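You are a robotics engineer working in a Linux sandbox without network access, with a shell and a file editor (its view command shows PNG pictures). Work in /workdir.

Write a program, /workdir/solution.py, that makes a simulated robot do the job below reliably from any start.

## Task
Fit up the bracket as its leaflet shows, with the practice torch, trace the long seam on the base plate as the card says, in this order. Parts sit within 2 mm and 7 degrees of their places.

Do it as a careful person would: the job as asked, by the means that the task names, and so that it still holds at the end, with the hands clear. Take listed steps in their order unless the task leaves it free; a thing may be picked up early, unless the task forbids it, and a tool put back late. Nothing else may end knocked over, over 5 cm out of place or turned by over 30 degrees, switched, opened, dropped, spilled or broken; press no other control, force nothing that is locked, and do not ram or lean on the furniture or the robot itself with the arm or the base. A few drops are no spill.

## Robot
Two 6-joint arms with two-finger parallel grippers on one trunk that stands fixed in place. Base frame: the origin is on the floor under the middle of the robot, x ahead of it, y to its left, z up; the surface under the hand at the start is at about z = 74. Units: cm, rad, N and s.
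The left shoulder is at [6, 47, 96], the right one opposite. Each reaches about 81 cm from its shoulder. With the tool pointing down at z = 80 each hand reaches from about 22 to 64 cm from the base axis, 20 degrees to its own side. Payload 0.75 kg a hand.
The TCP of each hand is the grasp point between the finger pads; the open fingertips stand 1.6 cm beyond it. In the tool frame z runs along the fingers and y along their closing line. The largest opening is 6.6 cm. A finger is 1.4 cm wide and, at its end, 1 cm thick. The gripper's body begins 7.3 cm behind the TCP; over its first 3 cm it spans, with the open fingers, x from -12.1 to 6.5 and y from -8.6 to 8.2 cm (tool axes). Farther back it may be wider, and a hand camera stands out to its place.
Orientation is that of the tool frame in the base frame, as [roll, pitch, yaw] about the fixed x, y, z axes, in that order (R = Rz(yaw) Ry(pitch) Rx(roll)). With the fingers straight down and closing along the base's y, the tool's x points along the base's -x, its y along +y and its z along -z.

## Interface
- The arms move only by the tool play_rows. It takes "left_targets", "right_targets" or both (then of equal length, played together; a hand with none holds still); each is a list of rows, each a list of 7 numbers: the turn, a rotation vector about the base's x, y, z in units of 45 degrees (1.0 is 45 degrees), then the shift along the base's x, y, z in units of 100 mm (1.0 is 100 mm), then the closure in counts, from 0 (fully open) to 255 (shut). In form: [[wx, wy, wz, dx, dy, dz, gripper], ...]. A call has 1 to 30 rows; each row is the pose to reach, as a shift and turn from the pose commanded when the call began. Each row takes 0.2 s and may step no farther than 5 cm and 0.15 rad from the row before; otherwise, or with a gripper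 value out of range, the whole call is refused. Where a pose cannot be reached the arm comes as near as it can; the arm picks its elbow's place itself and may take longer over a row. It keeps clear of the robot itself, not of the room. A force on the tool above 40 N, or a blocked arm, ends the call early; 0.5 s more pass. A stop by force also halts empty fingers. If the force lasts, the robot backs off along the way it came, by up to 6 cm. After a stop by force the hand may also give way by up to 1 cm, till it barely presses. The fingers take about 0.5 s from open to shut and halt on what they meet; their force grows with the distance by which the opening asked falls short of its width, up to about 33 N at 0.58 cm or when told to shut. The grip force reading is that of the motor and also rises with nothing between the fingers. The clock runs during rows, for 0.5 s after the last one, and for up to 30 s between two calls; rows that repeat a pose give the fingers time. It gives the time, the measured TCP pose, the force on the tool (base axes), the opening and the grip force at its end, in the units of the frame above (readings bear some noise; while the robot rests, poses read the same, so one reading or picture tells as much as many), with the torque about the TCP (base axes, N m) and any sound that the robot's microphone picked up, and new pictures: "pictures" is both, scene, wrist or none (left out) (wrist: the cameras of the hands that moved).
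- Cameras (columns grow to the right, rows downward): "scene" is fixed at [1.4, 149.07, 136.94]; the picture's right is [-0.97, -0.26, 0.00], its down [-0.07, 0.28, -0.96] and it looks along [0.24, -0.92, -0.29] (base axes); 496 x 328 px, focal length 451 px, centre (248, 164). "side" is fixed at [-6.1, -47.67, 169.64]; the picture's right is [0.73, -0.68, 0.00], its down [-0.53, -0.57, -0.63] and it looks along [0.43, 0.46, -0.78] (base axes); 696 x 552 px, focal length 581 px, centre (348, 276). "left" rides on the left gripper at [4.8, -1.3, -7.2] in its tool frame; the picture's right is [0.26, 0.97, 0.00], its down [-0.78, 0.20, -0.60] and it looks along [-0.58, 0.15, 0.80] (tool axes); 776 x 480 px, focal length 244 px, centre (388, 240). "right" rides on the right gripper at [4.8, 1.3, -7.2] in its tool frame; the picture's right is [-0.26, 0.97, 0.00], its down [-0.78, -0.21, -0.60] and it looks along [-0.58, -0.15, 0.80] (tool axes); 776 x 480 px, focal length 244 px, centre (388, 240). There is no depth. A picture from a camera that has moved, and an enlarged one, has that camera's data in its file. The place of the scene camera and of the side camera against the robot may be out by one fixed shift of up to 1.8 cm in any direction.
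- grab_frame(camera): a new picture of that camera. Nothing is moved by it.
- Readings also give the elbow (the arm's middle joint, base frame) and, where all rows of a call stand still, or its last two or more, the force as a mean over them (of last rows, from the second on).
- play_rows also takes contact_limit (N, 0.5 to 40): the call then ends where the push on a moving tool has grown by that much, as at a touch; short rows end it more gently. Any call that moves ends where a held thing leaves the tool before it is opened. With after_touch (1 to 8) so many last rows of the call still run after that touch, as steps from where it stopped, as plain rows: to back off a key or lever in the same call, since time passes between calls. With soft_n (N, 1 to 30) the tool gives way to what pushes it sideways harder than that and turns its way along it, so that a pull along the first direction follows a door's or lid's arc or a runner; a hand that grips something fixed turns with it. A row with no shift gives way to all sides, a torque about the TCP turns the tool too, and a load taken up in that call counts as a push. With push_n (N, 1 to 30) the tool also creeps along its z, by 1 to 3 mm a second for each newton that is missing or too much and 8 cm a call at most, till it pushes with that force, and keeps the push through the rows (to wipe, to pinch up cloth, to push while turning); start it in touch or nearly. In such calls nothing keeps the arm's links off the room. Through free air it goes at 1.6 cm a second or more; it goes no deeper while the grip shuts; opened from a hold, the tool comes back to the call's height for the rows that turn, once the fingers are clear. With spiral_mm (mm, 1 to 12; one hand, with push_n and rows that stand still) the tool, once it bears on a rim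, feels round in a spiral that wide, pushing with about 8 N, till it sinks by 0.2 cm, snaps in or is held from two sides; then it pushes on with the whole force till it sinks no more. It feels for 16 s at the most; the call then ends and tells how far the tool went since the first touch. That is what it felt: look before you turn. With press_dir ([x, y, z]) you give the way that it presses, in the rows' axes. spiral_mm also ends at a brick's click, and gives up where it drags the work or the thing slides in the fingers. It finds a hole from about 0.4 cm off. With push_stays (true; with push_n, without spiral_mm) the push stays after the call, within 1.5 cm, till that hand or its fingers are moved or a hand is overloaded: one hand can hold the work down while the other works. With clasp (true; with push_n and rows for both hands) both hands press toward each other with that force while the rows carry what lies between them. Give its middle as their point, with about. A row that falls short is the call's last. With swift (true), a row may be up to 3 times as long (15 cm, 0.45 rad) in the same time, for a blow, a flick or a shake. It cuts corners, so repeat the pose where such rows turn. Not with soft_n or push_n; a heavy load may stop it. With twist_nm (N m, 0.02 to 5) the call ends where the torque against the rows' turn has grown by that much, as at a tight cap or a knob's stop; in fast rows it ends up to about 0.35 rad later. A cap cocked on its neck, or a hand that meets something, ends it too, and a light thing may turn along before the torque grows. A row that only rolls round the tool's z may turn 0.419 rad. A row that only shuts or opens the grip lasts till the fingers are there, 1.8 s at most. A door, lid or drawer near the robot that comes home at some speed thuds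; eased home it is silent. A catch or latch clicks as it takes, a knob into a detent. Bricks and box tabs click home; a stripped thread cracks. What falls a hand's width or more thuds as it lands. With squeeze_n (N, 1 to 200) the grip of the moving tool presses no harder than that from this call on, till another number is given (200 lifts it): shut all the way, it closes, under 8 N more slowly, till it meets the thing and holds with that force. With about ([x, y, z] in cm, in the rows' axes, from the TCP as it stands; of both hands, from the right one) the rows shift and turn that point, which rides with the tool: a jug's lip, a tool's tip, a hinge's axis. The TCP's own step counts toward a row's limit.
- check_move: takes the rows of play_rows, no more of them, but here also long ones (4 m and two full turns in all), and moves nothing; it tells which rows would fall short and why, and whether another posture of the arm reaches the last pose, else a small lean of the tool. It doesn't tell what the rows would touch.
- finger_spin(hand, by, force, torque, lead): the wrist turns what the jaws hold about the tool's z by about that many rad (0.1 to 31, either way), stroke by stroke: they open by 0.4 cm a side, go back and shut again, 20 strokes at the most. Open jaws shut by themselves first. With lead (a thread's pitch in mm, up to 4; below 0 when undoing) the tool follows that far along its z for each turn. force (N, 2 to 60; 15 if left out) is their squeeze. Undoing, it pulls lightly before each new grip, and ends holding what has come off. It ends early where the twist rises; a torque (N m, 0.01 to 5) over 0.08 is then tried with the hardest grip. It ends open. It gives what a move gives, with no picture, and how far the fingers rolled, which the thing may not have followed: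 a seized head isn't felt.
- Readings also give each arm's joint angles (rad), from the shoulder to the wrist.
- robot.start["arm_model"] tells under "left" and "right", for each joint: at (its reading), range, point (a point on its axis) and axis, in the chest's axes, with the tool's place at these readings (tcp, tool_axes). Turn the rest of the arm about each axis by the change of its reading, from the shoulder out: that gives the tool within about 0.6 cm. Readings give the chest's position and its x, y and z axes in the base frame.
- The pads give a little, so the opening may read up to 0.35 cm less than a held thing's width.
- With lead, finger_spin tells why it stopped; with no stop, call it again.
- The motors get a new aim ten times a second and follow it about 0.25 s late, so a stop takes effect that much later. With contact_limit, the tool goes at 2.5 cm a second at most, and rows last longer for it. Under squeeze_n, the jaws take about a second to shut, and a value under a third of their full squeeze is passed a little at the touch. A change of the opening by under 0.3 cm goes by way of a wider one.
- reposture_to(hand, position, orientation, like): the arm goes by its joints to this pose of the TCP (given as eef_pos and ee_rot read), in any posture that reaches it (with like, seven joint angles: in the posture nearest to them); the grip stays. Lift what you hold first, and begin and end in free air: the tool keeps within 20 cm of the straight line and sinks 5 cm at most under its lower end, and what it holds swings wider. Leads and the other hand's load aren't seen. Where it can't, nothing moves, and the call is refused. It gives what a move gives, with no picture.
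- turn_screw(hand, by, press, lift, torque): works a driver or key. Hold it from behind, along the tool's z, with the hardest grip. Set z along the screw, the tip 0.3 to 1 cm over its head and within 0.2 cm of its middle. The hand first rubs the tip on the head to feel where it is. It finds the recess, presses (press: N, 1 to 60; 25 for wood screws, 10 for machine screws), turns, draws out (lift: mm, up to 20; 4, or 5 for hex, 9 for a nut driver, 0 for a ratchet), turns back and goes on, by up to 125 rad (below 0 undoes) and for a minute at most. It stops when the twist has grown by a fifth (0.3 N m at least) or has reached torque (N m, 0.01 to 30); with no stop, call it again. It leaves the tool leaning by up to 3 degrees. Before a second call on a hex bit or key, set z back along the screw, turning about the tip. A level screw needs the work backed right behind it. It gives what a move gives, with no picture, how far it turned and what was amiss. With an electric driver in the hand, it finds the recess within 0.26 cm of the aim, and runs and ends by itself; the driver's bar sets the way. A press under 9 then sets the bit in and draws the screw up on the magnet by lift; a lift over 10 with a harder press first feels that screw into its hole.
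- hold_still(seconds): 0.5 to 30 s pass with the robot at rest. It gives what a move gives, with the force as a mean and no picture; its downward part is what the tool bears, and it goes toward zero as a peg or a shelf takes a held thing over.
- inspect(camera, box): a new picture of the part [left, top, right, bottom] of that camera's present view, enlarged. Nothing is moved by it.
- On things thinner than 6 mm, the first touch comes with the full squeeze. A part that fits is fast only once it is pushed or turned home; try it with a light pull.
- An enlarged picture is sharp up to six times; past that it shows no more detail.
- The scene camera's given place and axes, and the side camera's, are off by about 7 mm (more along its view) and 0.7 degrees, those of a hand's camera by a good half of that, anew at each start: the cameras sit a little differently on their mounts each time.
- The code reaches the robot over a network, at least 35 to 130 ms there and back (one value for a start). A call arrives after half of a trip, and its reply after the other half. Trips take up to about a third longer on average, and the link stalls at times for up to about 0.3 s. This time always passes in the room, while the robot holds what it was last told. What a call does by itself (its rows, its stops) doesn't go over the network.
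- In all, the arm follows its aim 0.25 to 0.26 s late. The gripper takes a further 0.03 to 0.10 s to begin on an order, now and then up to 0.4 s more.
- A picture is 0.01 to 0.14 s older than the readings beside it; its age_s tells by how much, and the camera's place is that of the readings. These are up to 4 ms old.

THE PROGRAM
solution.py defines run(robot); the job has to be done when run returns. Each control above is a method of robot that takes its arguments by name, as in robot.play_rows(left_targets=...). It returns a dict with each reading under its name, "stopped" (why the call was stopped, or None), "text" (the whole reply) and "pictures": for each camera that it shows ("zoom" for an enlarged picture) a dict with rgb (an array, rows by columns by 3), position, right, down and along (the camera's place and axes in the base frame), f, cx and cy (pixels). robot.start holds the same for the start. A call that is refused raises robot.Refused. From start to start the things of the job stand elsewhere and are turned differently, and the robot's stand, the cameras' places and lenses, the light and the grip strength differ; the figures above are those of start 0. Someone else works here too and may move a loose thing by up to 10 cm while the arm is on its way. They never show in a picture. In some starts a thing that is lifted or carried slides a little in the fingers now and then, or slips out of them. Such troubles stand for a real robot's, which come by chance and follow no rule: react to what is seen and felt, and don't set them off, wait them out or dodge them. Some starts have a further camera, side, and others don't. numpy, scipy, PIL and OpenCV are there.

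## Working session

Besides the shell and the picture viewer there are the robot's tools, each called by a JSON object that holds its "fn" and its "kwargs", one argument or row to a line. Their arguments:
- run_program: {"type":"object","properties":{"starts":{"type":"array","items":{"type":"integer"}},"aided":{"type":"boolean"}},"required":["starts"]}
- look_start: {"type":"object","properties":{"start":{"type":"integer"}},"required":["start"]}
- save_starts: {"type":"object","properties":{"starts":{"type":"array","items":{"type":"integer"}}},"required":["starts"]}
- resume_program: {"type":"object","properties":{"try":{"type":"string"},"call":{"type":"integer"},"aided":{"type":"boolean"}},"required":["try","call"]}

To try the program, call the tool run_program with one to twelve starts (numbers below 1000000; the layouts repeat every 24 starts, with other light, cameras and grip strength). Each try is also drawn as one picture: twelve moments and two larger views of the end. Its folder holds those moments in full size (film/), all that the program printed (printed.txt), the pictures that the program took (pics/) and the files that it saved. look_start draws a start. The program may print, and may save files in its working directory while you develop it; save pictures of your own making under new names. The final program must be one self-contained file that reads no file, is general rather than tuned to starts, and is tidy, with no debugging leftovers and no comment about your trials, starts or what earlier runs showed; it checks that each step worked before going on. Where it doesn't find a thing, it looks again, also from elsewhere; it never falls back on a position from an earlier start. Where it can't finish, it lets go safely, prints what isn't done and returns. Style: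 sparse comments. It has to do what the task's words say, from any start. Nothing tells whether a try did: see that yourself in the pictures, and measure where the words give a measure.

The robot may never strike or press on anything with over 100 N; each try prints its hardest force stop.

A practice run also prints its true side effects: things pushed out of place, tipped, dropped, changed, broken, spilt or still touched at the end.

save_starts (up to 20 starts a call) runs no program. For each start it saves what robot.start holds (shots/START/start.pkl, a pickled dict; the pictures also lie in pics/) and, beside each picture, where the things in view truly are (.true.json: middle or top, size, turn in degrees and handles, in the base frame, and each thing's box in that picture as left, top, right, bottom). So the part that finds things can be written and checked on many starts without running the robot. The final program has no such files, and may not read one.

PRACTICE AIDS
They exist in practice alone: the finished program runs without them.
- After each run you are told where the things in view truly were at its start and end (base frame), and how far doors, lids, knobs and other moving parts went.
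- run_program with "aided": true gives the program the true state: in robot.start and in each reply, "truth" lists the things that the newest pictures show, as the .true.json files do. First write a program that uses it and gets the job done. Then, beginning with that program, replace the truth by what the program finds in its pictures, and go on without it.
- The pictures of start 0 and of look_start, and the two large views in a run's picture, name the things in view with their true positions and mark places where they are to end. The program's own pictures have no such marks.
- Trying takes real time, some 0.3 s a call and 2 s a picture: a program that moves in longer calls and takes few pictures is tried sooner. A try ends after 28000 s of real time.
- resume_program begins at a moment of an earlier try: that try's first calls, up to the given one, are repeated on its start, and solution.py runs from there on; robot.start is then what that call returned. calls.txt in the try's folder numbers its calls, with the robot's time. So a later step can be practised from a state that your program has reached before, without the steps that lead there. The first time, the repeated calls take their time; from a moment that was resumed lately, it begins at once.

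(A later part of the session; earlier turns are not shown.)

```bash
cd /workdir; cat src/j_grasps.py src/k_plan.py
```

```text
# ---------------------------------------------------------------- ways to hold and to lay down each thing

PAD_END, PAD_HALF_WIDTH, BACK_OFF = 1.6, 0.7, 4.0
Grasp = namedtuple('Grasp', 'pose width opening cost')
CENTRE_OF_MASS = {'base': (0, 0, 0), 'web': (0, 0, 2.9), 'gusset': (0.3, 0, 1.9), 'end': (0.2, 0, 2.9),
                  'pin': (0, 0, 1.0), 'torch': (0, 2, 0)}
DEEP, SHALLOW = (2.0, 2.9), (0.8, 1.1, 1.45, 2.0)


def box_outline(a0, a1, b0, b1):
    return [(a0, b0), (a1, b0), (a1, b1), (a0, b1)]


def lying(kind, R):
    """The thing so turned, on the plane z = 0, with its centre of mass over the origin."""
    T = pose(R=R)
    return shifted(T, -np.r_[apply(T, CENTRE_OF_MASS[kind])[:2], apply(T, SHAPES[kind].corners)[:, 2].min()])


ON_EDGE = [rot(EX * np.pi / 2), rot(-EX * np.pi / 2)]
RESTS = {kind: np.array([lying(kind, R) for R in turns]) for kind, turns in {
    'base': [np.eye(3), rot(EX * np.pi)], 'web': ON_EDGE, 'gusset': ON_EDGE, 'end': ON_EDGE,
    'pin': [np.eye(3), rot(EY * np.pi / 2), rot(EX * np.pi)],
    'torch': [rot(EX * rad(13.3)), rot(EY * np.pi / 2), rot(-EY * np.pi / 2), rot(EY * np.pi)]}.items()}
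# Where the pads can bear: closing axis, middle along it, width, outline in the other two axes, offsets, depths, cost.
PATCHES = {
    'base': [(1, 0, 5.8, box_outline(-11, 11, -0.3, 0.3), (-1.5, -0.9, 0, 0.9, 1.5), SHALLOW, 0),
             (2, 0, 0.6, box_outline(-11, 11, -2.9, 2.9), (0,), (3.2,), 1)],
    'web': [(1, 0, 0.5, WEB, (-3, -1.5, 0, 1.5, 3), DEEP, 0),
            (2, 3, 6, box_outline(-1.8, 1.8, -0.25, 0.25), (-0.6, 0, 0.6), SHALLOW[:2], 1)],
    'gusset': [(1, 0, 0.5, GUSSET, (-1.5, -0.75, 0, 0.75, 1.5), (1.5, 2.2), 0),
               (0, 0, 3.7, box_outline(-0.25, 0.25, 0, 1.4), (-1.2, -0.8, -0.4, 0, 0.4, 0.8, 1.2), SHALLOW[:2], 1),
               (2, 2.575, 5.15, box_outline(0.83, 1.85, -0.25, 0.25), (-1.4, -1, -0.5, 0.5, 1, 1.4), SHALLOW[:1], 1)],
    'end': [(1, 0, 0.5, END_PLATE, (-1.8, -0.9, 0, 0.9, 1.8), DEEP, 0),
            (0, 0, 5.2, box_outline(-0.25, 0.25, 0, 3.4), (-1, -0.5, 0, 0.5, 1), SHALLOW[:2], 1)],
    'pin': [(1, 0, 1.8, box_outline(-0.15, 0.15, 0, 2.3), (-0.35, 0, 0.35), (0.8, 1.1, 1.5, 1.9), 0),
            (1, 0, 0.8, box_outline(-0.15, 0.15, -2, 0), (-2.5, 0, 2.5), (0.9, 1.5), 1),
            (2, 0.2, 4.4, box_outline(-0.28, 0.28, -0.28, 0.28), (0,), (1.3,), 1)],
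    'torch': [(0, 0, 3, box_outline(-5.4, 5.4, -1, 1), (-2.5, 0, 2.5), (1.3, 1.9, 2.7), 0),
              (2, 0, 3.5, box_outline(-0.8, 0.8, -5.4, 5.4), (-2.5, 0, 2.5), (1.05, 1.9, 2.7), 0)],
}


def patch_grasps(kind, axis, middle, width, outline, offsets, depths, extra):
    """The grasps on a patch: at the given depths, and as deep as the fingers get where the thing lies on the table."""
    plane, closing = np.delete(np.eye(3), axis, 0), np.eye(3)[axis]
    centre = plane @ CENTRE_OF_MASS[kind]
    low, high, heft = np.min(outline, 0), np.max(outline, 0), 0.12 + WEIGHT[kind] / 7
    points = grid(*(np.arange(a + 0.05, b, 0.1) for a, b in zip(low, high)))
    sides = ConvexHull(outline).equations
    points = points[(points @ sides[:, :2].T + sides[:, 2]).max(1) < 0] - centre
    rests = RESTS[kind][abs(RESTS[kind][:, 2, axis]) < 0.01]
    for angle, offset, flip in itertools.product(rad(np.arange(0, 360, 15)), offsets, (-1, 1)):
        along, across = np.array([np.cos(angle), np.sin(angle)]), np.array([-np.sin(angle), np.cos(angle)])
        strip = points[abs(points @ across - offset) < PAD_HALF_WIDTH]
        if not len(strip):
            continue
        first = (strip @ along).min()
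        start = pose((centre + offset * across + (first - PAD_END) * along) @ plane + middle * closing,
                     tool_axes(along @ plane, closing * flip))
        flush = [(apply(T, FINGER_BULK[1].corners)[:, 2].min() - 0.18) / -T[2, 2] for T in rests @ start if T[2, 2] < -0.4]
        for depth, gain in [(depth, 0) for depth in depths] + [(depth, 0.2) for depth in flush if depth < depths[0]]:
            tip = first + depth + gain
            borne = strip[strip @ along < tip]
            if len(borne) > 12:
                sure = ((borne @ along < tip - 0.2) & (abs(borne @ across - offset) < PAD_HALF_WIDTH - 0.15)).mean()
                lever, moment = norm(borne - borne.mean(0), axis=1).mean(), norm(borne.mean(0)) * heft
                cost = extra + (0.3 + 0.35 * moment) / lever + 1.5 * (1 - sure) + (0.5 + heft) * ramp(depth, 2.2, 0.3)
                cost += 1.2 * max(moment / lever - 4, 0)
                if cost < 5.2 + 7 * gain:
                    yield start @ pose(depth * EZ), width, min(width + 1.6, MOST_OPEN), cost + 6 * gain


@functools.cache
def grasps_of(kind):
    found = [grasp for patch in PATCHES[kind] for grasp in patch_grasps(kind, *patch)]
    thing = [(SHAPES[kind], np.eye(4))]
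    found = [grasp for grasp in found if all(
        distances(apply(grasp[0], hand_skin(hand, grasp[1] + 0.5)), thing, 1, -99).min() > 0.2 for hand in HANDS)]
    return Grasp(*map(np.array, zip(*found)))


def backed(T, distance=BACK_OFF):
    return T @ pose(-distance * EZ)


def like_poses(kind):
    """The turns that leave a thing looking the same."""
    return spun(EZ, rad(np.arange(0, 360, 20 if kind == 'pin' else 360)))


def fingertips(yaws, opening):
    """Ways to stand the fingers' ends on the origin."""
    turns = [rot(EZ * yaw) @ rot(EY * tilt) @ rot(EX * np.pi) for yaw, tilt in rad(grid(yaws, (-62, -50, -35, -20, 0, 20, 35, 50, 62)))]
    tools = np.array([pose(R=R) @ pose([PAD_HALF_WIDTH * np.sign(R[2, 0].round(2)), 0, -PAD_END]) for R in turns])
    return Grasp(tools, *np.full((2, len(tools)), opening), 2 + 2 * tools[:, 2, 2])


HALF_TURNS = np.concatenate([spun(EZ, [0, np.pi]), spun(EZ, [0, np.pi]) @ spun(EX, np.pi)])
LOOKALIKES = {'base': HALF_TURNS, 'web': pose(3 * EZ) @ HALF_TURNS[::2] @ pose(-3 * EZ)}
WORK_SPACE = Shape().solid(grid((-14, 14), (-7, 6), (0, 12)), None)


# ---------------------------------------------------------------- planning

HANDOVER, LAY_DOWN, LIFT, LET_FALL, LEAST_ROOM = 2.0, 5.0, 3.0, 0.7, 0.1
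Step = namedtuple('Step', 'action hand grasp run')


def with_lift(places, drag=np.zeros(3)):
    return np.stack([places, shifted(places, drag + LIFT * EZ)], -3)


def strain(hand, q, kind, lifts=True):
    """The cost of postures near the joints' limits, or near what the shoulder can lift."""
    cost, ok = np.full(len(q), np.inf), leeway(q) > 0.04
    excess = (shoulder_load(hand, q[ok], WEIGHT[kind]) - MOST_LIFT + 0.6).clip(0)
    cost[ok] = 2 * ramp(leeway(q[ok]), 0.45, 0.04) ** 2 + (2.5 * excess ** 2 if lifts else 0.6 * excess)
    return cost


def squeeze(room):
    return np.where(room > LEAST_ROOM, 1.5 * ramp(room, 0.65, LEAST_ROOM) ** 2, np.inf)


class Planner(Eyes):
    def fits(self, hand, name, grasps, runs, opens=True, lifts=False):
        """The cost of each grasp on each run of places (runs, stations, 4, 4); infinite where it does not fit."""
        run, grasp = np.indices((len(runs), len(grasps.pose))).reshape(2, -1)
        stations = [(0, BACK_OFF)] * opens + [(k, 0) for k in range(runs.shape[1])]
        postures, cost = np.zeros((len(run), 0, 6)), np.zeros(len(run))
        for k, back in stations:
            tools = runs[run, k] @ backed(grasps.pose[grasp], back)
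            q = np.full((len(run), 6), np.nan)
            high = apply(tools, PALM[hand].corners[:16])[..., 2].min(1) > TABLE + 0.5
            q[high] = self.joints(hand, tools[high], 1)
            postures = np.concatenate([postures, q[:, None]], 1)
            cost = np.maximum(cost, strain(hand, q, kind_of(name), lifts and k > 0))
            keep = np.isfinite(cost) & (abs(q - postures[:, -2:][:, 0]).max(1) < 1.2)
            run, grasp, postures, cost = run[keep], grasp[keep], postures[keep], cost[keep]
        obstacles, room = self.scenery([name]), np.ones(len(run))
        for (k, back), q in zip(stations, np.swapaxes(postures, 0, 1)):
            openings = (grasps.opening if opens and k == 0 else grasps.width)[grasp]
            for opening in np.unique(openings):
                some = (openings == opening) & (room > LEAST_ROOM)
                room[some] = np.minimum(room[some], self.room(hand, q[some], hand_skin(hand, opening), obstacles, 1))
        costs = np.full((len(runs), len(grasps.pose)), np.inf)
        costs[run, grasp] = cost + squeeze(room)
        return costs

    def fits_at(self, hand, name, grasps, places, drag=np.zeros(3)):
        """The same for picking up or laying down at each place; also gives the runs of the best of its like poses."""
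        runs = with_lift(places[:, None] @ like_poses(kind_of(name)), drag)
        costs = self.fits(hand, name, grasps, runs.reshape(-1, 2, 4, 4), lifts=True).reshape(runs.shape[:2] + (-1,))
        return costs.min(1), runs[np.arange(len(places))[:, None], costs.argmin(1)]

    def meeting_places(self, name, grasps):
        """Poses in the air for a handover, and each hand's cost for each grasp there."""
        rng = np.random.default_rng(0)
        turns = Rotation.random(500, rng).as_matrix()
        nearest = max(30, self.where('jig')[0, 3] + BENCH[0, 0] + 9)
        places = pose(rng.uniform([nearest, -10, 86], [nearest + 9, 10, 93], (500, 3)), turns) @ pose(-np.array(CENTRE_OF_MASS[kind_of(name)]))
        costs = np.full((2, len(places), len(grasps.pose)), np.inf, 'f4')
        for h, hand in enumerate(HANDS):
            along = turns @ grasps.pose[:, :3, 2].T
            place, grasp = np.nonzero((along[:, 2] < 0.1) & (along[:, 1] * np.sign(SHOULDER[hand][1]) < 0.2))
            tools = places[place] @ grasps.pose[grasp]
            low = apply(tools, PALM[hand].corners)[..., 2].min(1) < TABLE + 10
            costs[h, place, grasp] = strain(hand, joints_for(hand, backed(tools, BACK_OFF / 2)), kind_of(name)) + 3 * low
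        return places, costs

    def free_places(self, name, count=3):
        """Ways to lay a thing on clear parts of the table, away from the jig. A thin plate is let go just above it."""
        kind, obstacles = kind_of(name), self.scenery([name])
        spots = grid(np.arange(29.5, 56, 2.5), np.arange(-45, 30, 2.5), [TABLE + LET_FALL * (name in PLATES)])
        turns = spun(EZ, rad(np.arange(0, 360, 30)))
        places = []
        for rest in RESTS[kind][:3]:
            options = pose(spots)[:, None] @ (turns if kind != 'pin' or abs(rest[2, 2]) < 0.9 else turns[:1]) @ rest
            points = apply(options, SKINS[kind][::len(SKINS[kind]) // 40 + 1])
            room = np.minimum(distances(points, obstacles, 7, 0).min(-1), self.inland(points))
            room = np.minimum(room, distances(points, [(WORK_SPACE, self.where('jig'))], 7, 0).min(-1))
            merit = np.where(room > 1, room, -99) - 0.12 * norm(spots[:, :2] - [38, -8], axis=1)[:, None]
            for _ in range(count):
                best = merit.argmax(0)
                places += [options[spot, k] for k, spot in enumerate(best) if merit[spot, k] > -50]
                merit[norm(spots[:, None] - spots[best], axis=-1) < 15] = -99
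        return np.array(places).reshape(-1, 4, 4)

    def liftings(self, name):
        """Ways to take a thing up: the pose that the shutting fingers give it, how much wider they open, and a drag.
        The web tips in its slots, a lying pin swivels, and a heavy plate may be drawn nearer."""
        parent, T, still = self.belief.parent[name], self.where(name), np.zeros(3)
        if parent in HANDS:
            return []
        if name == 'web' and parent == 'board':
            now = np.arcsin(T[2, 1])
            return [(T @ spun(EX, lean - now), abs(lean - now) * 11, still) for lean in [now, *rad([-12, 12, -22, 22])]]
        if kind_of(name) == 'pin':
            T, cap = pose(T[:3, 3], tool_axes(T[:3, 2], np.cross(EZ, T[:3, 2]) + 1e-6)), pose(apply(T, 1.1 * EZ))
            swivels = rad([0, -13, 13, -26, 26] if abs(T[2, 2]) < 0.5 else [0])
            return [(cap @ spun(EZ, swivel) @ inv(cap) @ T, abs(swivel) * 1.5, still) for swivel in swivels]
        drags = np.vstack([ring([0, 0, 0], EZ, length, 12) for length in (4, 8)]) if name in ('base', 'web') and not parent else []
        points, obstacles = apply(T, SKINS[kind_of(name)]), self.scenery([name])
        return [(T, 0, drag) for drag in [still] + [drag for drag in drags if (points + drag)[:, 0].mean() > 28
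                                                    and distances(points + drag, obstacles, 1, 0).min() > 0.5]]

    def hold_on(self, name):
        """The grasp by which a thing is held now."""
        hand = self.belief.parent[name]
        width = np.array([self.arms[hand].width])
        return Grasp(self.where(hand, name)[None], width, np.minimum(width + 1.6, MOST_OPEN), np.zeros(1))

    def can_go(self, name, runs):
        return np.isfinite(self.fits(self.belief.parent[name], name, self.hold_on(name), runs)).any()

    def pickings(self, name, grasps):
        """Each hand's cost for taking a thing up by each grasp, and the steps that do it."""
        cost, steps = np.full((2, len(grasps.pose)), np.inf), {}
        ways = [(*way, spare) for way in self.liftings(name) for spare in (1.6, 0.8) if spare > 1 or not way[2].any()]
        for (h, hand), (place, wider, drag, spare) in itertools.product(enumerate(HANDS), ways):
            wide = grasps._replace(opening=np.minimum(grasps.opening, grasps.width + spare) + wider)
            costs, lifts = self.fits_at(hand, name, wide, place[None], drag)
            extra = 5 * norm(place[:3, 2] - self.where(name)[:3, 2]) + norm(drag) ** 0.5 / 2 + 1.7 * (1.6 - spare)
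            offer = np.where(wide.opening <= MOST_OPEN, costs[0] + grasps.cost + extra, np.inf)
            for j in np.flatnonzero(offer < cost[h]):
                cost[h, j], steps[h, j] = offer[j], Step('pick', hand, Grasp(*(values[j] for values in wide)), lifts[0, j])
        return cost, steps

    def plan(self, name, runs, opens=True):
        """The first step on the cheapest way to hold a thing so that it can go along one of the runs, and the cost."""
        kind, holder = kind_of(name), self.belief.parent[name]
        grasps = grasps_of(kind)
        if holder in HANDS:
            grasps = Grasp(*map(np.concatenate, zip(grasps, self.hold_on(name))))
        ends = np.array([self.fits(hand, name, grasps, runs, opens) for hand in HANDS])
        finish, (cost, first) = ends.min(1), self.pickings(name, grasps)

        def step(action, h, j, place):
            return Step(action, HANDS[h], Grasp(*(values[j] for values in grasps)), place)

        if holder in HANDS:
            cost[HANDS.index(holder), -1] = 0
            grasps.cost[-1] = np.inf
        least = (finish + grasps.cost).min()
        guess = grasps.cost + np.minimum(finish, HANDOVER + least)
        waiting = {HANDOVER: np.ones(cost.shape, bool), LAY_DOWN: np.ones(cost.shape, bool)}
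        meeting = resting = None
        for _ in range(500):
            total = (cost + finish).min()
            bounds = {price: np.where(open_, cost + price + least, np.inf) for price, open_ in waiting.items()}
            price = min(bounds, key=lambda key: bounds[key].min())
            h, i = np.unravel_index(bounds[price].argmin(), cost.shape)
            if not bounds[price][h, i] < total - 1.0:
                break
            waiting[price][h, i] = False
            if price == HANDOVER:
                places, costs = meeting = meeting or self.meeting_places(name, grasps)
                both = costs[h, :, i, None] + costs[1 - h]
                offer, best = np.full(cost.shape, np.inf), np.tile(both.argmin(0), (2, 1))
                offer[1 - h] = cost[h, i] + price + both.min(0)
                for j in np.array_split(np.flatnonzero(offer[1 - h] + guess[1 - h] < total), 4):
                    offer[1 - h, j] += crowding(HANDS[h], grasps, i, j)
                places = places[best][:, :, None]
            else:
                if resting is None:
                    spots = self.free_places(name, 2)
                    resting = [self.fits_at(hand, name, grasps, spots) for hand in HANDS]
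                both = resting[h][0][:, i, None] + np.array([costs for costs, _ in resting])
                offer, places = cost[h, i] + price + both.min(1), resting[h][1][both.argmin(1), i]
            for k, j in zip(*np.nonzero((offer + guess < total) & (offer + grasps.cost < cost))):
                cost[k, j] = offer[k, j] + grasps.cost[j]
                first[k, j] = first.get((h, i)) or step('pass' if price == HANDOVER else 'lay', k, j, places[k, j])
        h, j = np.unravel_index((cost + finish).argmin(), cost.shape)
        return first.get((h, j)) or step('finish', h, j, runs[ends[h, :, j].argmin()]), (cost + finish).min()

    def shoves(self, name):
        """Ways to push a thing by one of its sides: the fingertips' poses against it, and strokes for them."""
        kind, T = kind_of(name), self.where(name)
        corners, middle = apply(T, SHAPES[kind].corners), apply(T, CENTRE_OF_MASS[kind])
        hull, tips = ConvexHull(corners[:, :2]), fingertips((0, 180), 1.2 * (kind != 'pin'))
        for ends, side in zip(hull.simplices, hull.equations):
            if norm(np.subtract(*corners[ends, :2])) > 1.4:
                foot = np.r_[middle[:2] - side[:2] * (side @ np.r_[middle[:2], 1]), corners[:, 2].min() + 0.2]
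                foot, backs = pose(foot, rot(EZ * np.arctan2(-side[1], -side[0]))), np.arange(0, 4, 0.2)
                skin = apply(foot @ shifted(tips.pose, -backs[:, None, None] * EX), hand_skin('left', tips.width[0]))
                clear = distances(skin, [(SHAPES[kind], T)], 1, 0).min(-1) > 0.5
                tools = shifted(tips.pose, -backs[clear.argmax(0), None] * EX)
                strokes = self.rng.uniform([0, 0, -0.05, 1, -0.3, 0], [0, 0, 0.05, 1, 0.3, 0], (40, 6)) * np.linspace(2, 12, 40)[:, None]
                yield foot, tips._replace(pose=tools, cost=np.where(clear.any(0), tips.cost, np.inf)), strokes

    def plan_shove(self, name):
        """A hand, its poses and opening for pushing a thing to where it is easier to grasp, and where that is."""
        T, grasps, obstacles, best = self.where(name), grasps_of(kind_of(name)), self.scenery([name]), (np.inf,)
        for foot, tips, strokes in self.shoves(name):
            runs = foot @ nudge(strokes[:, None] * np.linspace(0, 1, 25)[:, None])
            points = apply(runs[:, ::3] @ inv(foot) @ T, SKINS[kind_of(name)]) + 0.3 * EZ
            room, inland = distances(points, obstacles, 3, 0).min(-1), self.inland(points)
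            far = norm(points.mean(2)[:, :, None] - list(SHOULDER.values()), axis=-1).min(-1)
            merit = room - 0.5 * (far - 60).clip(0) + 0.5 * inland.clip(max=0)
            merit = merit[:, -1] - merit[:, 0]
            good = np.flatnonzero((room.min(1) > min(room[0, 0], 0.2) - 0.1) & (inland[:, -1] > min(inland[0, 0], 0) - 3))
            good = good[np.argsort(-merit[good])[:16]]
            if not len(good):
                continue
            places = runs[good, -1] @ inv(foot) @ T
            picking = np.min([(self.fits_at(hand, name, grasps, places)[0] + grasps.cost).min(1, initial=16) for hand in HANDS], 0)
            picking[(picking == 16) & (merit[good] < 0.5)] = np.inf
            for hand in HANDS:
                costs = self.fits(hand, name, tips, runs[good, ::12]) + tips.cost + (picking - merit[good])[:, None]
                k, j = np.unravel_index(costs.argmin(), costs.shape)
                if costs[k, j] < best[0]:
                    best = costs[k, j], hand, runs[good[k]] @ tips.pose[j], tips.width[j], shifted(places[k], -0.5 * foot[:3, 0])
                    note('shove', name, hand, strokes[good[k]], picking[k], costs[k, j])
        return best[1:]


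def crowding(hand, grasps, i, others):
    """The cost of the other hand taking these grasps while this hand has grasp i."""
    bulk, room = hand_bulk(hand, grasps.pose[i], grasps.opening[i]), np.ones(len(others))
    for stride, back in ((7, 0), (1, 0), (2, 1.5)):
        for opening in np.unique(grasps.opening[others]):
            some = (grasps.opening[others] == opening) & (room > LEAST_ROOM)
            skin = hand_skin(other(hand), opening)[::stride]
            gaps = distances(apply(backed(grasps.pose[others[some]], back), skin), bulk, 1.5, -99)
            room[some] = np.minimum(room[some], (gaps - 0.7 * ramp(-skin[:, 2], 0, 7)).min(1))
    return squeeze(room - 0.1)
```

```bash
cd /workdir; cat src/g_rig.py; cat tr.sh; cat tq.sh; cat ed.py
```

```text
# ---------------------------------------------------------------- moving the arms

class Arm:
    """One arm's readings, and the lead that its commands need over its sticking joints."""

    def __init__(self, hand, reply):
        self.hand, self.closure, self.bias, self.sure = hand, 0, np.zeros(6), False
        self.read(reply)
        self.aim = self.q

    def read(self, reply):
        self.pose = pose(reply[self.hand + '_eef_pos'], Rotation.from_euler('xyz', reply[self.hand + '_ee_rot']).as_matrix())
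        self.q, self.angles = joints_for(self.hand, self.pose), reply[self.hand + '_joint angles']
        if np.isnan(self.q).any():
            self.q = np.delete(self.angles, 2) * ([-1, 1, 1, -1, 1, -1] if self.hand == 'left' else 1)
        self.width = reply[self.hand + '_width']
        self.force = np.array(reply[self.hand + '_contact_force'])

    def aims_for(self, path, rest, weight):
        """Joint commands, a row each, for a path. At rest they lie amid the friction, where the joints do not creep."""
        path = np.vstack([[self.q] * 3, path] + [path[-1]] * 3 * rest)
        recent = (path[3:] - path[:-3]) / 3 + path[3:] - path[2:-1]
        aims = [self.aim]
        for aim in path[3:] + joint_lag(self.hand, path[3:], np.tanh(recent / 0.0005), weight) + self.bias:
            shift, turn = gap(*tool_at(self.hand, [aim, aims[-1]]))
            aims.extend(np.linspace(aims[-1], aim, int(max(shift / 4.5, turn / 0.12)) + 2)[1:])
        return np.array(aims[1:])

    def stopped_on(self, aims, why):
        """Work out where a stop left the command."""
        if "row's line" in why:
            row = int(why.split(' row ')[1].split()[0])
            self.aim = np.vstack([self.aim, aims])[row - 1:row + 1].mean(0)
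        else:
            self.aim, self.sure = self.q, False


class Rig:
    def __init__(self, robot):
        self.robot, self.belief, self.rng = robot, Belief(), np.random.default_rng(0)
        self.arms = {hand: Arm(hand, robot.start) for hand in HANDS}
        self.things, self.last_seen, self.hints, self.heard = [], {}, {}, []
        self.where = self.belief.where
        for hand, arm in self.arms.items():
            self.belief.unknowns(hand + ' errors', ERROR_SPREADS.size)
            self.belief.put(hand, None, arm.pose, *WOBBLE)
            self.belief.rewrite(hand, self.error_map(hand, 1, tool_error(hand, arm.q, np.eye(ERROR_SPREADS.size)).T))
            for q in USUAL_POSTURES * ([-1, 1, 1, -1, 1, -1] if hand == 'left' else 1):
                self.belief.measure(self.error_map(hand, 0, tool_error(hand, q, np.eye(ERROR_SPREADS.size)).T)[3:], np.zeros(3), 0.8)
        self.take_readings(robot.start)

    def error_map(self, hand, keep, F):
        J = np.zeros((6, len(self.belief.P)))
        J[:, self.belief.span[hand]], J[:, self.belief.span[hand + ' errors']] = keep * np.eye(6), F
        return J

    def take_readings(self, reply):
        self.heard += [line for line in reply['text'].splitlines() if line.startswith('heard')]
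        for hand, arm in self.arms.items():
            before, wobble = arm.q, self.wobble(hand)
            arm.read(reply)
            keep = self.likeness(before, arm.q) if (before != arm.q).any() else np.ones(6)
            F, F_before = (tool_error(hand, q, np.eye(ERROR_SPREADS.size)).T for q in (arm.q, before))
            self.belief.fix(hand, None, arm.pose @ nudge(F @ self.belief.values[hand + ' errors'] + keep * wobble))
            self.belief.rewrite(hand, self.error_map(hand, keep, F - keep[:, None] * F_before))
            self.belief.loosen(hand, *np.sqrt(1 - keep[2:4] ** 2) * WOBBLE)
            for k in (-1, 1):
                self.belief.fix(f'{hand} finger {k}', hand, pose(EY * k * arm.width / 2))

    @staticmethod
    def likeness(a, b):
        return np.exp(-norm(a - b, axis=-1)[..., None] / 0.8) * np.repeat([0.88, 0.99], 3)

    def wobble(self, hand):
        """What is known of the tool's error here, beyond what its parameters tell."""
        arm = self.arms[hand]
        return twist_of(inv(arm.pose) @ self.where(hand)) - tool_error(hand, arm.q, self.belief.values[hand + ' errors'])

    def error_at(self, hand, q):
        wobble = self.likeness(q, self.arms[hand].q) * self.wobble(hand)
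        return nudge(tool_error(hand, q, self.belief.values[hand + ' errors']) + wobble)

    def true_pose(self, hand, q):
        return tool_at(hand, q) @ self.error_at(hand, q)

    def joints(self, hand, T, rounds=2):
        """The readings at which the tool truly is at these poses."""
        shape, T = T.shape[:-2], T.reshape(-1, 4, 4)
        q = joints_for(hand, T @ inv(self.error_at(hand, self.arms[hand].q)))
        for _ in range(rounds):
            ok = leeway(q) > -0.3
            q[ok] = joints_for(hand, T[ok] @ inv(self.error_at(hand, q[ok])))
        return q.reshape(shape + (6,))

    def held(self, hand):
        return next((name for name in self.things if self.belief.parent[name] == hand), None)

    def forget(self, name):
        """Count a thing as missing, and note where it was last."""
        self.things.remove(name)
        self.last_seen[name] = self.hints[name] = apply(self.where(name), shape_of(name).corners.mean(0)) * [1, 1, 0] + (TABLE + 2) * EZ
        for thing in [name] + [child for child in self.things if self.belief.parent[child] == name]:
            self.belief.attach(thing, None)

    def lose(self, name):
        self.forget(name)
        raise Lost(name)

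    def check_hold(self, hand, why=''):
        name = self.held(hand)
        if name and (self.arms[hand].width < 0.12 or 'left the tool' in why):
            self.lose(name)

    def weight(self, hand):
        return WEIGHT[kind_of(self.held(hand))] if self.held(hand) else 0

    def inland(self, points):
        """How far points (..., N, 3) stay inside the free part of the bench, which lies round the jig."""
        places = points[..., :2] - self.where('jig')[:2, 3]
        return np.minimum(places - BENCH[0], BENCH[1] - places).min((-1, -2))

    def scenery(self, skip=()):
        return [(STAND, np.eye(4))] + [(shape_of(name), self.where(name)) for name in self.things
                                      if name not in skip and self.belief.parent[name] not in HANDS]

    def arm_bulk(self, hand, skip=(), q=None):
        arm, load = self.arms[hand], self.held(hand)
        T, q = (self.where(hand), arm.q) if q is None else (self.true_pose(hand, q), q)
        bulk = hand_bulk(hand, T, arm.width) + [(LIMB, part) for part in limbs(hand, q)]
        return bulk + ([(shape_of(load), T @ self.where(load, hand))] if load and load not in skip else [])

    def obstacles(self, hand, skip=()):
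        return self.scenery(skip) + self.arm_bulk(other(hand), skip)

    def skin(self, hand):
        load, skin = self.held(hand), hand_skin(hand, self.arms[hand].width)
        return np.vstack([skin, apply(self.where(load, hand), SKINS[kind_of(load)])]) if load else skin

    def room(self, hand, q, skin, obstacles, most=2.5, floor=TABLE):
        """The least clearance of hand and forearm in each of the postures (N, 6)."""
        if len(q) > 400:
            return np.concatenate([self.room(hand, part, skin, obstacles, most, floor) for part in np.array_split(q, 2)])
        T, forearm = self.true_pose(hand, q), limbs(hand, q)[1]
        points = np.concatenate([apply(T, skin), apply(forearm, FOREARM_SKIN)], 1)
        own = apply(inv(forearm) @ T, skin[norm(skin[:, :2], axis=1) > 6])
        own = norm(own - np.clip(own[..., 2:], 0, 26) * EZ, axis=-1) - 3
        doubt = np.r_[ramp(-skin[:, 2], 2, 8) * 0.4, np.zeros(len(FOREARM_SKIN))]
        return np.minimum((distances(points, obstacles, most + 0.4, floor) - doubt).min(1), own.min(1, initial=most) * 3)

    def play(self, hand, path, rest=True, push=0, learn=False, **options):
        """Follow joint readings, one a row, bearing down with the push (N). Gives the last reply."""
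        arm = self.arms[hand]
        if not arm.sure:
            self.restate(hand)
        aims = arm.aims_for(path, rest, self.weight(hand) - push)
        for part in np.array_split(aims, len(aims) // 25 + 1):
            start, poses = tool_at(hand, arm.aim), tool_at(hand, part)
            rows = np.c_[rotvec(poses[:, :3, :3] @ start[:3, :3].T) / (np.pi / 4), (poses[:, :3, 3] - start[:3, 3]) / 10,
                         np.full(len(poses), arm.closure)]
            reply = self.robot.play_rows(**{hand + '_targets': rows.tolist()}, **options)
            self.take_readings(reply)
            if reply['stopped']:
                arm.stopped_on(part, reply['stopped'])
                self.check_hold(hand, reply['stopped'])
                return reply
            arm.aim = part[-1]
        if rest or learn:
            arm.bias = np.clip(arm.bias + 0.4 * (path[-1] - arm.q), -0.012, 0.012)
        return reply

    def restate(self, hand):
        """Rows count from the commanded pose, which no reading gives: command it outright, where the robot lets it."""
        arm = self.arms[hand]
        aim = arm.q + joint_lag(hand, arm.q, 0, self.weight(hand))
        T = tool_at(hand, aim)
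        try:
            self.take_readings(self.robot.reposture_to(
                hand=hand, position=T[:3, 3].tolist(), like=list(arm.angles),
                orientation=Rotation.from_matrix(T[:3, :3]).as_euler('xyz').tolist()))
        except self.robot.Refused:
            return
        arm.aim, arm.bias, arm.sure = aim, np.zeros(6), True

    def line(self, hand, start, goal, step=1.0):
        shift, turn = gap(start, goal)
        return self.joints(hand, between(start, goal, int(max(shift, turn * 25) / step) + 1))

    def slide(self, hand, goal, step=1.0, **options):
        """Move the tool in a straight line."""
        path = self.line(hand, self.where(hand), goal, step)
        if leeway(path).min() < -0.1:
            raise Trouble(f'the {hand} hand cannot reach there')
        return self.play(hand, sparing(hand, self.arms[hand].q, path, self.weight(hand)), **options)

    def settle(self, hand, goal, point=(0, 0, 0), tolerance=0.05, upright=0.4, tries=6):
        """Creep till that point of the tool is where the goal puts it, its height counting by `upright`."""
        arm, point, weights = self.arms[hand], np.asarray(point, float), np.array([2, 2, 2, 1, 1, upright])
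        for attempt in range(tries + 1):
            T = self.where(hand)
            miss = np.r_[rotvec(goal[:3, :3] @ T[:3, :3].T), apply(goal, point) - apply(T, point)]
            if attempt == tries or (norm((miss * weights)[3:]) < tolerance and norm(miss[:3]) < 0.015 + tolerance / 20):
                return norm((miss * weights)[3:])
            J = jacobian(hand, arm.q, point)
            for used in ([3, 4, 5], [0, 3, 4, 5], [0, 2, 3, 4, 5], range(6)):
                step = np.zeros(6)
                step[used] = np.linalg.lstsq(J[:, used] * weights[:, None], miss * weights, rcond=1e-3)[0]
                left = (miss - J @ step) * weights
                if norm(left[3:]) < 0.6 * tolerance and norm(left[:3]) < 0.02:
                    break
            path = np.linspace(arm.q, arm.q + step, int(norm(miss[3:]) / 0.6 + norm(miss[:3]) / 0.04) + 2)[1:]
            self.play(hand, sparing(hand, arm.q, path, self.weight(hand)))

    def grip(self, hand, opening, **options):
        """Open or shut the fingers, a little at a time."""
        arm = self.arms[hand]
        start = min(arm.width + 0.4 * (opening > arm.width), MOST_OPEN)
        widths = np.linspace(start, min(opening, MOST_OPEN), int(abs(opening - start) / 0.8) + 3)[1:]
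        rows = [[0, 0, 0, 0, 0, 0, round(255 * (1 - width / MOST_OPEN))] for width in np.r_[widths, widths[-1]]]
        arm.closure = rows[-1][-1]
        reply = self.robot.play_rows(**{hand + '_targets': rows}, **options)
        self.take_readings(reply)
        return self.arms[hand].width

    def steps(self, hand, a, b):
        shift, turn = gap(*tool_at(hand, [a, b]))
        return np.linspace(a, b, int(max(shift / 2.2, turn / 0.085, abs(a - b).max() / 0.085)) + 2)[1:]

    def route(self, hand, goal, berth=3.0):
        """A path of joint readings that keeps clear of everything, slows near things and keeps a load over the bench, or None."""
        start, skin, obstacles = self.arms[hand].q, self.skin(hand), self.obstacles(hand)
        ends = self.true_pose(hand, np.array([start, goal]))
        end_room = self.room(hand, np.array([start, goal]), skin, obstacles, berth)

        def clear(path):
            tools = self.true_pose(hand, path)[:, None, :3, 3]
            need = np.minimum(berth, (end_room - 0.25 + 0.08 * berth * norm(tools - ends[:, :3, 3], axis=-1)).min(1))
            over_bench = not self.held(hand) or self.inland(tools) > min(self.inland(ends[:, :3, 3]) - 1.5, 10) - 5 * (3 - berth)
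            return (self.room(hand, path, skin, obstacles, berth) >= need - 1e-3) & over_bench

        ups = [shifted(T, way * d) for T in ends for way in (EZ, -T[:3, 2], unit(SHOULDER[hand] + 25 * EZ - T[:3, 3]))
               for d in (4, 9, 16)]
        blends = start + (goal - start) * self.rng.uniform(0, 1, (90, 6))
        blends += self.rng.normal(size=blends.shape) * [0.3, 0.3, 0.3, 0.3, 0.3, 0.3] - [0, 0.2, 0, 0, 0, 0]
        if shoulder_load(hand, start, self.weight(hand)) > MOST_LIFT:
            folds = self.rng.uniform([-0.1, 0, -0.8, -0.8, -0.4, -0.3], [0.1, 0, 0.1, 0.8, 1.8, 0.3], (150, 6))
            folds = start + folds * self.rng.uniform(0.1, 1, (150, 1)) ** 0.5
            blends = np.vstack([blends, folds, folds[:40] - [0, 0.3, -0.2, 0, 0, 0]])
        nodes = np.vstack([self.joints(hand, np.array(ups)), blends])
        nodes = nodes[leeway(nodes) > 0]
        nodes = np.vstack([start, goal, nodes[clear(nodes)]])
        lengths = norm((nodes[:, None] - nodes) * [2.5, 2.5, 2, 1, 1, 0.5], axis=-1) + 0.15
        loads = [shoulder_load(hand, nodes[:, None] * (1 - s) + nodes * s, self.weight(hand)) for s in (0, 0.5, 1)]
        lengths += 12 * (np.max(loads, 0) - MOST_LIFT).clip(0) * ramp(nodes[:, None, 1] - nodes[:, 1], 0, 0.03)
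        checked = set()
        for _ in range(400):
            before = dijkstra(lengths.T, indices=1, return_predecessors=True)[1]
            if before[0] < 0:
                break
            order = [0]
            while order[-1] != 1:
                order.append(before[order[-1]])
            for a, b in zip(order, order[1:]):
                if (a, b) not in checked and not clear(self.steps(hand, nodes[a], nodes[b])).all():
                    lengths[a, b] = lengths[b, a] = 0
                    break
                checked.add((a, b))
            else:
                path = np.vstack([start] + [self.steps(hand, nodes[a], nodes[b]) for a, b in zip(order, order[1:])])
                room = self.room(hand, path, skin, obstacles, 5)
                rows = np.r_[0, np.cumsum(5 / np.minimum(room[1:], room[:-1]).clip(1.5, 5))]
                at = np.linspace(0, rows[-1], int(rows[-1]) + 2)[1:]
                return np.stack([np.interp(at, rows, angles) for angles in path.T], 1)
        return self.route(hand, goal, 1.4) if berth > 1.4 else None

    def travel(self, hand, goal):
        path = self.route(hand, goal)
        if path is None:
            raise Trouble(f'no free way for the {hand} arm')
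        stopped = self.play(hand, path)['stopped']
        if stopped:
            raise Trouble(f'the {hand} arm was stopped: {stopped}')
#!/bin/bash
# tr.sh RUN lo hi [width]
python3 - "$@" <<'P'
import sys,re
run,lo,hi=sys.argv[1],int(sys.argv[2]),int(sys.argv[3]);w=int(sys.argv[4]) if len(sys.argv)>4 else 190
for l in open(f'/workdir/runs/{run}/trace.txt'):
    m=re.match(r'\[(\d+)\]',l)
    if m and lo<=int(m[1])<=hi: print(l.rstrip()[:w])
P
#!/bin/bash
# tq.sh RUN lo hi KEEP : trace with only the named things in 'see' lines
python3 - "$@" <<'P'
import sys,re
run,lo,hi,keep=sys.argv[1],int(sys.argv[2]),int(sys.argv[3]),sys.argv[4].split(',')
out=[]
for l in open(f'/workdir/runs/{run}/trace.txt'):
    m=re.match(r'\[(\d+)\] (\w+)',l)
    if m and lo<=int(m[1])<=hi:
        l=re.sub(r'np.float64\((\d\.\d\d?)\d*\)',r'\1',l.rstrip())
        if m[2]=='see':
            f=[f'{a}:{b}' for a,b in re.findall(r'([a-z]+(?: \d)?):([\d./]+)',l) if a in keep]
            if not f: continue
            l=' '.join(l.split()[:4]+f)
        if m[2] in ('settle',) : continue
        out.append(re.sub(r'\s+',' ',l)[:150])
print('\n'.join(out))
P
def sub(p,*pairs):
    p=p if '/' in p else __import__('glob').glob('/workdir/src/'+p+'_*.py')[0]
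    s=open(p).read()
    for a,b in pairs:
        assert a in s,(p,a)
        s=s.replace(a,b)
    open(p,'w').write(s)
def between_marks(p,a,b,new):
    p=p if '/' in p else __import__('glob').glob('/workdir/src/'+p+'_*.py')[0]
    s=open(p).read();i=s.index(a);j=s.index(b,i) if b else len(s)
    open(p,'w').write(s[:i]+new+s[j:])
```

```bash
cd /workdir; cat src/b_models.py; cat src/h_eyes.py
```

```text
# ---------------------------------------------------------------- the things, in their own frames (cm)

RED, BLUE, TEAL, COPPER, YELLOW, CREAM, STEEL, BLACK = range(1, 9)
BLOCK_TOP = 2.8
PIN_HOLES = (-9.7, 9.7)
SLOTS = [(-6.11, -5.5, -1.46, 0.25), (-4.66, -2.15, 1.29, 1.9), (1.35, 3.86, 1.29, 1.9), (6.83, 7.44, -1.86, 0.85)]
NOZZLE = unit([0, 1, -1])
TIP = np.array([0, 17.35, -6.95])


def jig_shape():
    s = Shape()
    s.solid(np.vstack([grid((-13.47, 13.47), (-5.46, 5.46), (0, 0.9)), oblong(-13.37, 13.37, -5.38, 5.38, 1)]), 0.06, BLUE)
    s.outline(oblong(-5, 5, -5.2, -3.8, 1), EZ, 0.03).paint(BLUE, grid((-6.5, 0, 6.5), (-2.5, 4), (1,)))
    for k in (-1, 1):
        s.solid(grid((8.4 * k, 11.8 * k), (-3.7, 3.7), (1, BLOCK_TOP)))
        s.outline(ring([9.7 * k, 0, BLOCK_TOP], EZ, 0.48), EZ)
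        profile = [(0, 0), (0.65, 0), (0.65, 0.78), (0.31, 0.78), (0, 0.38)]
        s.solid(np.array([[(11.08 + a) * k, y, BLOCK_TOP + z] for a, z in profile for y in (-1.2, 1.2)]), 0.04)
        for side in (-1, 1):
            s.solid(np.array([[x * k, (2.98 + a) * side, BLOCK_TOP + z] for a, z in profile for x in (9.2, 10.8)]), 0.04)
    return s


def board_shape():
    s = Shape(0.15).solid(grid((-12, 12), (-14.5, 14.5), (0, 1.2)), 0.04, CREAM)
    s.paint(CREAM, grid((-10, 0, 10), (-3, 7), (1.2,))).paint(-CREAM, ring([0, 0, 0], EZ, 19, 8))
    for k in (-1, 1):
        s.solid(grid((8.0 * k, 9.0 * k), (-13.0, -6.0), (1.2, 2.4)), None)
        s.solid(rod([9.5 * k, 1.5, 1.2], [9.5 * k, 1.5, 3.4], 0.9), 0.04)
        s.outline(ring([9.5 * k, 1.5, 3.4], EZ, 0.47), EZ, 0.04)
    behind_web = (s.marks[:, 1] > 14) & (abs(s.marks[:, 0]) < 8)
    s.marks = s.marks[~behind_web]
    return s


def base_shape():
    s = Shape().solid(grid((-11, 11), (-2.9, 2.9), (-0.3, 0.3))).paint(STEEL, grid((-8.3, 0, 8.3), (-1.7, 1.7), (0,)))
    for k in (-1, 1):
        for slot in SLOTS:
            s.outline(oblong(*slot, 0.3 * k), EZ * k)
        for x in PIN_HOLES:
            s.outline(ring([x, 0, 0.3 * k], EZ, 0.48), EZ * k)
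    return s


def plate_shape(outline, tabs):
    s = Shape().solid(slab(outline)).paint(STEEL, (slab(outline)[::2] + slab(outline).mean(0)) / 2)
    for a, b in tabs:
        foot = grid((a + 0.12, b - 0.12), (-0.15, 0.15), (-0.6,))
        s.solid(np.vstack([grid((a, b), (-0.25, 0.25), (0, -0.35)), foot]), 0.04)
    return s


def pin_shape():
    s = Shape(0.05).solid(np.vstack([rod([0, 0, 0], [0, 0, 2.25], 0.89), ring([0, 0, 2.4], EZ, 0.8)]), 0.03, RED)
    s.paint(RED, grid((-0.3, 0.3), (0,), (0.5, 1.9)))
    return s.solid(np.vstack([rod([0, 0, 0], [0, 0, -1.85], 0.4), ring([0, 0, -2], EZ, 0.28)]), 0.03)


def torch_shape():
    s = Shape()
    ball = unit(np.array([v for v in itertools.product((-1, 0, 1), repeat=3) if any(v)]))
    s.solid((grid((-0.67, 0.67), (-5.5, 5.37), (-0.94, 0.94))[:, None] + 0.82 * ball).reshape(-1, 3), 0.04, TEAL, smooth=True)
    s.solid(rod([0, -6.2, 0], [0, -8.5, 0], 1.41, 1.1), 0.06, smooth=True)
    s.solid(rod([0, 6, 0], [0, 7.1, 0], 1.0), None)
    back = [TIP - NOZZLE * d for d in (7.19, 3.1, 1.38, 0.15)]
    s.tube([[0, 7.1, 0], [0, 8.9, 0], [0, 10, -0.12], [0, 11, -0.62], back[0]], 0.68, 0.05)
    s.solid(np.vstack([rod(back[0], back[1], 0.95), ring(back[2], NOZZLE, 0.685)]), 0.03, COPPER)
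    s.paint(TEAL, grid((0,), (-5, -2, 2, 5), (0,))).paint(COPPER, [TIP - NOZZLE * d for d in (2.5, 4.3, 6.2)])
    return s.solid(np.vstack([rod(back[2], back[3], 0.195, count=12), ring(TIP, NOZZLE, 0.08, 12)]), 0.02, YELLOW, True)


def rest_shape():
    s = Shape(0.15).solid(grid((-4, 4), (-7, 7), (0, 0.4)), 0.06)
    for k in (-1, 1):
        s.solid(grid((-2.2, 2.2), (4.8 * k, 5.6 * k), (0.4, 6.6)), 0.06)
        for side in (-1, 1):
            prong = [(1.7, 6.6), (2.2, 6.6), (1.7, 7.8), (2.4, 9.8), (2.9, 9.7)]
            s.solid(np.array([[x * side, y * k, z] for x, z in prong for y in (4.8, 5.6)]), 0.1)
    return s.paint(BLACK, oblong(-3, 3, -5.5, 5.5, 0.4)).paint(-BLACK, ring([0, 0, 0], EZ, 10, 6) * [0.8, 1, 1])


def sign_shape(width):
    """A printed card that leans back on its foot."""
    def face(across, up):
        return np.array([[x * width / 2, -9.6 + 13.9 * y, 0.2 + 26.2 * y] for x, y in grid(across, up)])

    s = Shape(0.4).solid(np.vstack([face((-1, 1), (0, 1)) + 0.1 * EY, oblong(-width / 2, width / 2, -9.5, 9.6, 0)]), None)
    s.outline(face((-1, 1), (0, 1))[[0, 1, 3, 2]], unit([0, -26.2, 13.9]), 0.15)
    s.paint(CREAM, face((-0.85, 0, 0.85), (0.08, 0.45, 0.8))).paint(-CREAM, face((-1.12, -0.4, 0.4, 1.12), (-0.1, 1.08)))
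    return s.paint(YELLOW if width < 40 else -YELLOW, face((-0.9, -0.3, 0.3, 0.9), (0.9, 0.97)))


def finger_shape(side):
    """A finger, with its pad in the plane y = 0."""
    p = np.array([[0.94, -0.01, 1.47], [-0.04, -0.03, 1.43], [-2.165, 0.56, -4.5], [1.67, 0.44, -2.5],
                  [0.305, 0.17, -0.285], [-1.19, 0.575, -4.5], [0.74, 0.395, -2.5], [0.91, 0.14, 1.55],
                  [1.72, 1.9, -2.5], [-0.04, 0.14, 1.5], [-2.6, 0.7, -5.8], [-2.6, 2.6, -5.8], [1.9, 0.6, -3.5],
                  [1.9, 2.3, -3.5]]) * [1, side, 1]
    s = Shape()
    for a, b in ((0, 1), (1, 2), (0, 3), (4, 5), (4, 6)):
        s.edge(p[a], p[b], -EY * side, -EY * side)
    s.edge(p[7], p[8], EX, EX)
    return s, Shape().solid(p, None).solid(KNUCKLE * [1, side, 1], None)


KNUCKLE = np.array([[x, y, z] for x, z in ((1.8, -3.3), (2.65, -4.6), (2.7, -5.5), (2.3, -6.3), (1.6, -7.3), (-2.6, -7.3),
                                           (-2.6, -5.5)) for y in (0.65, 2.6)])
FINGERS = {side: finger_shape(side) for side in (-1, 1)}
FINGER_BULK = {side: Shape().solid(np.array([[x, y * side, z] for z, xs, ys in (
    (1.6, (-0.7, 0.9), (0, 1.0)), (-1.6, (-1.2, 1.5), (0, 1.6)), (-3.5, (-1.9, 1.9), (0.5, 2.3)),
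    (-5.5, (-2.6, 2.7), (0.65, 2.6)), (-7.3, (-2.6, 2.3), (0.65, 2.6))) for x in xs for y in ys]), None) for side in (-1, 1)}
GUSSET = [(-1.85, 0), (1.85, 0), (1.85, 5.15), (0.83, 5.15), (-1.85, 1.4)]
END_PLATE = [(-2.6, 0), (2.6, 0), (2.6, 6.6), (-0.07, 6.6), (-2.6, 3.4)]
WEB = [(-7.2, 0), (7.2, 0), (7.2, 6), (-7.2, 6)]
SHAPES = {
    'jig': jig_shape(), 'board': board_shape(), 'base': base_shape(), 'pin': pin_shape(), 'torch': torch_shape(),
    'rest': rest_shape(), 'leaflet': sign_shape(42), 'card': sign_shape(30),
    'web': plate_shape(WEB, [(-4.2, -1.8), (1.8, 4.2)]),
    'gusset': plate_shape(GUSSET, [(-0.8, 0.8)]),
    'end': plate_shape(END_PLATE, [(-1.8, 0.8)]),
}
FIXTURES = ('jig', 'card', 'leaflet', 'board', 'rest')
SIGNS = ('card', 'leaflet')
PLATES = ('web', 'gusset', 'end')
WEIGHT = {'base': 5.9, 'web': 3.4, 'gusset': 0.55, 'end': 1.2, 'pin': 0.2, 'torch': 3.4}
ACROSS = rot(EZ * np.pi / 2)
ON_BOARD = {'base': pose([0, -9.5, 2.7]), 'web': pose([0, 12, 1.2]),
            'gusset': pose([-3.2, 1.5, 1.2], ACROSS), 'end': pose([3.2, 2.0, 1.2], ACROSS)}
SKINS = {kind: shape.skin(0.9) for kind, shape in SHAPES.items() if kind not in SIGNS}


def kind_of(name):
    return name.split()[0]


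def shape_of(name):
    return SHAPES[kind_of(name)]


# ---------------------------------------------------------------- looking

class Eyes(Rig):
    def __init__(self, robot):
        super().__init__(robot)
        pictures = robot.start['pictures']
        self.lenses = {camera: Picture(camera, pictures[camera]) for camera in HANDS + ('side', 'scene') if camera in pictures}
        for camera, lens in self.lenses.items():
            if camera in HANDS:
                self.belief.put(camera + ' camera', camera, inv(self.arms[camera].pose) @ lens.given, 0.005, 0.35)
            else:
                self.belief.put(camera + ' camera', None, lens.given, 0.009, 0.9)

    def box_round(self, camera, point, span, eye=None):
        """The part of a camera's view that shows about that many cm round a point, or None."""
        lens = self.lenses[camera]
        local = apply(inv(self.where(camera + ' camera') if eye is None else eye), point)
        if not lens.shows(local, 8):
            return None
        half = lens.size / 2 * np.clip(span * lens.f / local[2] / lens.size[1], 1 / 6, 1)
        middle = np.clip(lens.pixels(local), half, lens.size - half)
        return [int(v) for v in np.r_[middle - half, middle + half]]

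    def picture(self, camera, box=None):
        if box is None or box[2] - box[0] > 0.9 * self.lenses[camera].size[0]:
            return Picture(camera, self.robot.grab_frame(camera=camera)['pictures'][camera])
        return Picture(camera, self.robot.inspect(camera=camera, box=box)['pictures']['zoom'])

    def screens(self, camera, step=None):
        """All that may hide something from a camera: name, and shape, pose and margin."""
        def seen(name):
            return self.belief.relative(name, camera + ' camera', step)[0]
        found = [(name, (shape_of(name), seen(name), -0.015)) for name in self.things]
        for hand, arm in self.arms.items():
            margin = 0.12 if hand == camera else 0.25
            found += [(f'{hand} finger {k}', (FINGERS[k][1], seen(f'{hand} finger {k}'), margin)) for k in (-1, 1)]
            if hand != camera:
                found += [(hand, (PALM[hand], seen(hand), 0.2))]
                found += [(hand, (LIMB, seen(None) @ T, 0)) for T in limbs(hand, arm.q)]
        return found

    def observe(self, picture, names, least=0.5):
        """Fit the named things to a picture, leaving out those that it does not bear out. Gives their shares."""
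        shapes = {name: FINGERS[int(name.split()[-1])][0] if 'finger' in name else shape_of(name) for name in names}
        found = {}
        while shapes:
            shares, update = fit(self.belief, picture, shapes, lambda step: self.screens(picture.camera, step), self.rng)
            found.update({name: share for name, (share, _) in shares.items()})
            if not shares:
                break
            worst = min(shares, key=shares.get)
            if found[worst] >= least:
                self.belief.accept(*update)
                break
            del shapes[worst]
        return found

    def hunt(self, frame, starts, pictures, names, bar, enough=0.8):
        """Fit the pictures from each of these starts for a frame. Keeps and gives the best fit, if it passes the bar."""
        before = self.belief.saved()
        best = bar, None, before
        for start in starts:
            self.belief.local[frame] = start
            found = [self.observe(picture, names).get(names[0], 0) for picture in pictures]
            if sum(found) > best[0]:
                best = sum(found), found, self.belief.saved()
            self.belief.restore(before)
            if best[0] > enough * len(pictures):
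                break
        self.belief.restore(best[2])
        return best[1]

    def close_ups(self, cameras, points, border):
        span = np.ptp(points, axis=0).max() + 2 * border
        boxes = {camera: self.box_round(camera, points.mean(0), span) for camera in cameras if camera in self.lenses}
        return [self.picture(camera, box) for camera, box in boxes.items() if box]

    def take_in(self, picture):
        """Fit all that is known to a picture. Where a hand's camera has lost its bearings, hunt for them."""
        hand, found = picture.camera, self.observe(picture, self.things)
        outside = {name: share for name, share in found.items() if self.belief.parent[name] != hand and kind_of(name) != 'pin'}
        if hand in HANDS and max(outside.values(), default=1) < 0.55:
            span = self.belief.span[hand]
            twists = self.rng.multivariate_normal(np.zeros(6), 2 * self.belief.P[span, span], 8, check_valid='ignore')
            for name in sorted(outside, key=outside.get)[:-3:-1]:
                if self.hunt(hand, self.where(hand) @ nudge(twists), [picture], [name], 0.7):
                    return self.observe(picture, self.things)
        return found

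    def clues(self, picture, skip=None):
        """What a picture shows besides the robot and the things that are known."""
        eye = self.where(picture.camera + ' camera')
        columns, rows = (np.arange(2, size, 5) for size in picture.size)
        rays = picture.rays(grid(rows, columns)[:, ::-1])
        points = rays * ((eye[2, 3] - TABLE - 4.5) / np.maximum(-rays @ eye[2, :3], 0.05))[:, None]
        free, unexplained = np.ones(len(points), bool), np.ones(picture.size[::-1], 'u1')
        for name, (shape, T, margin) in self.screens(picture.camera):
            if name != skip:
                free[free] = ~hidden(points[free], shape, T, margin)
            if name != skip and name in self.things:
                for u, v in picture.pixels(apply(T, edges_in_view(picture, shape, T, [], 1500)[:, :3])):
                    cv2.circle(unexplained, (round(u), round(v)), 2, 0, -1)
        free = cv2.resize(free.reshape(len(rows), -1).astype('f4'), picture.size.tolist())
        return Clues(picture, eye, free, unexplained)

    def look(self, camera):
        return self.take_in(self.picture(camera))

    def calibrate(self, hand):
        """Find how the hand's camera sits, by the fingers' edges."""
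        for picture in [self.picture(hand)] + self.close_ups([hand], apply(self.where(hand), [-EZ]), 3):
            self.observe(picture, [f'{hand} finger {k}' for k in (-1, 1)])
```

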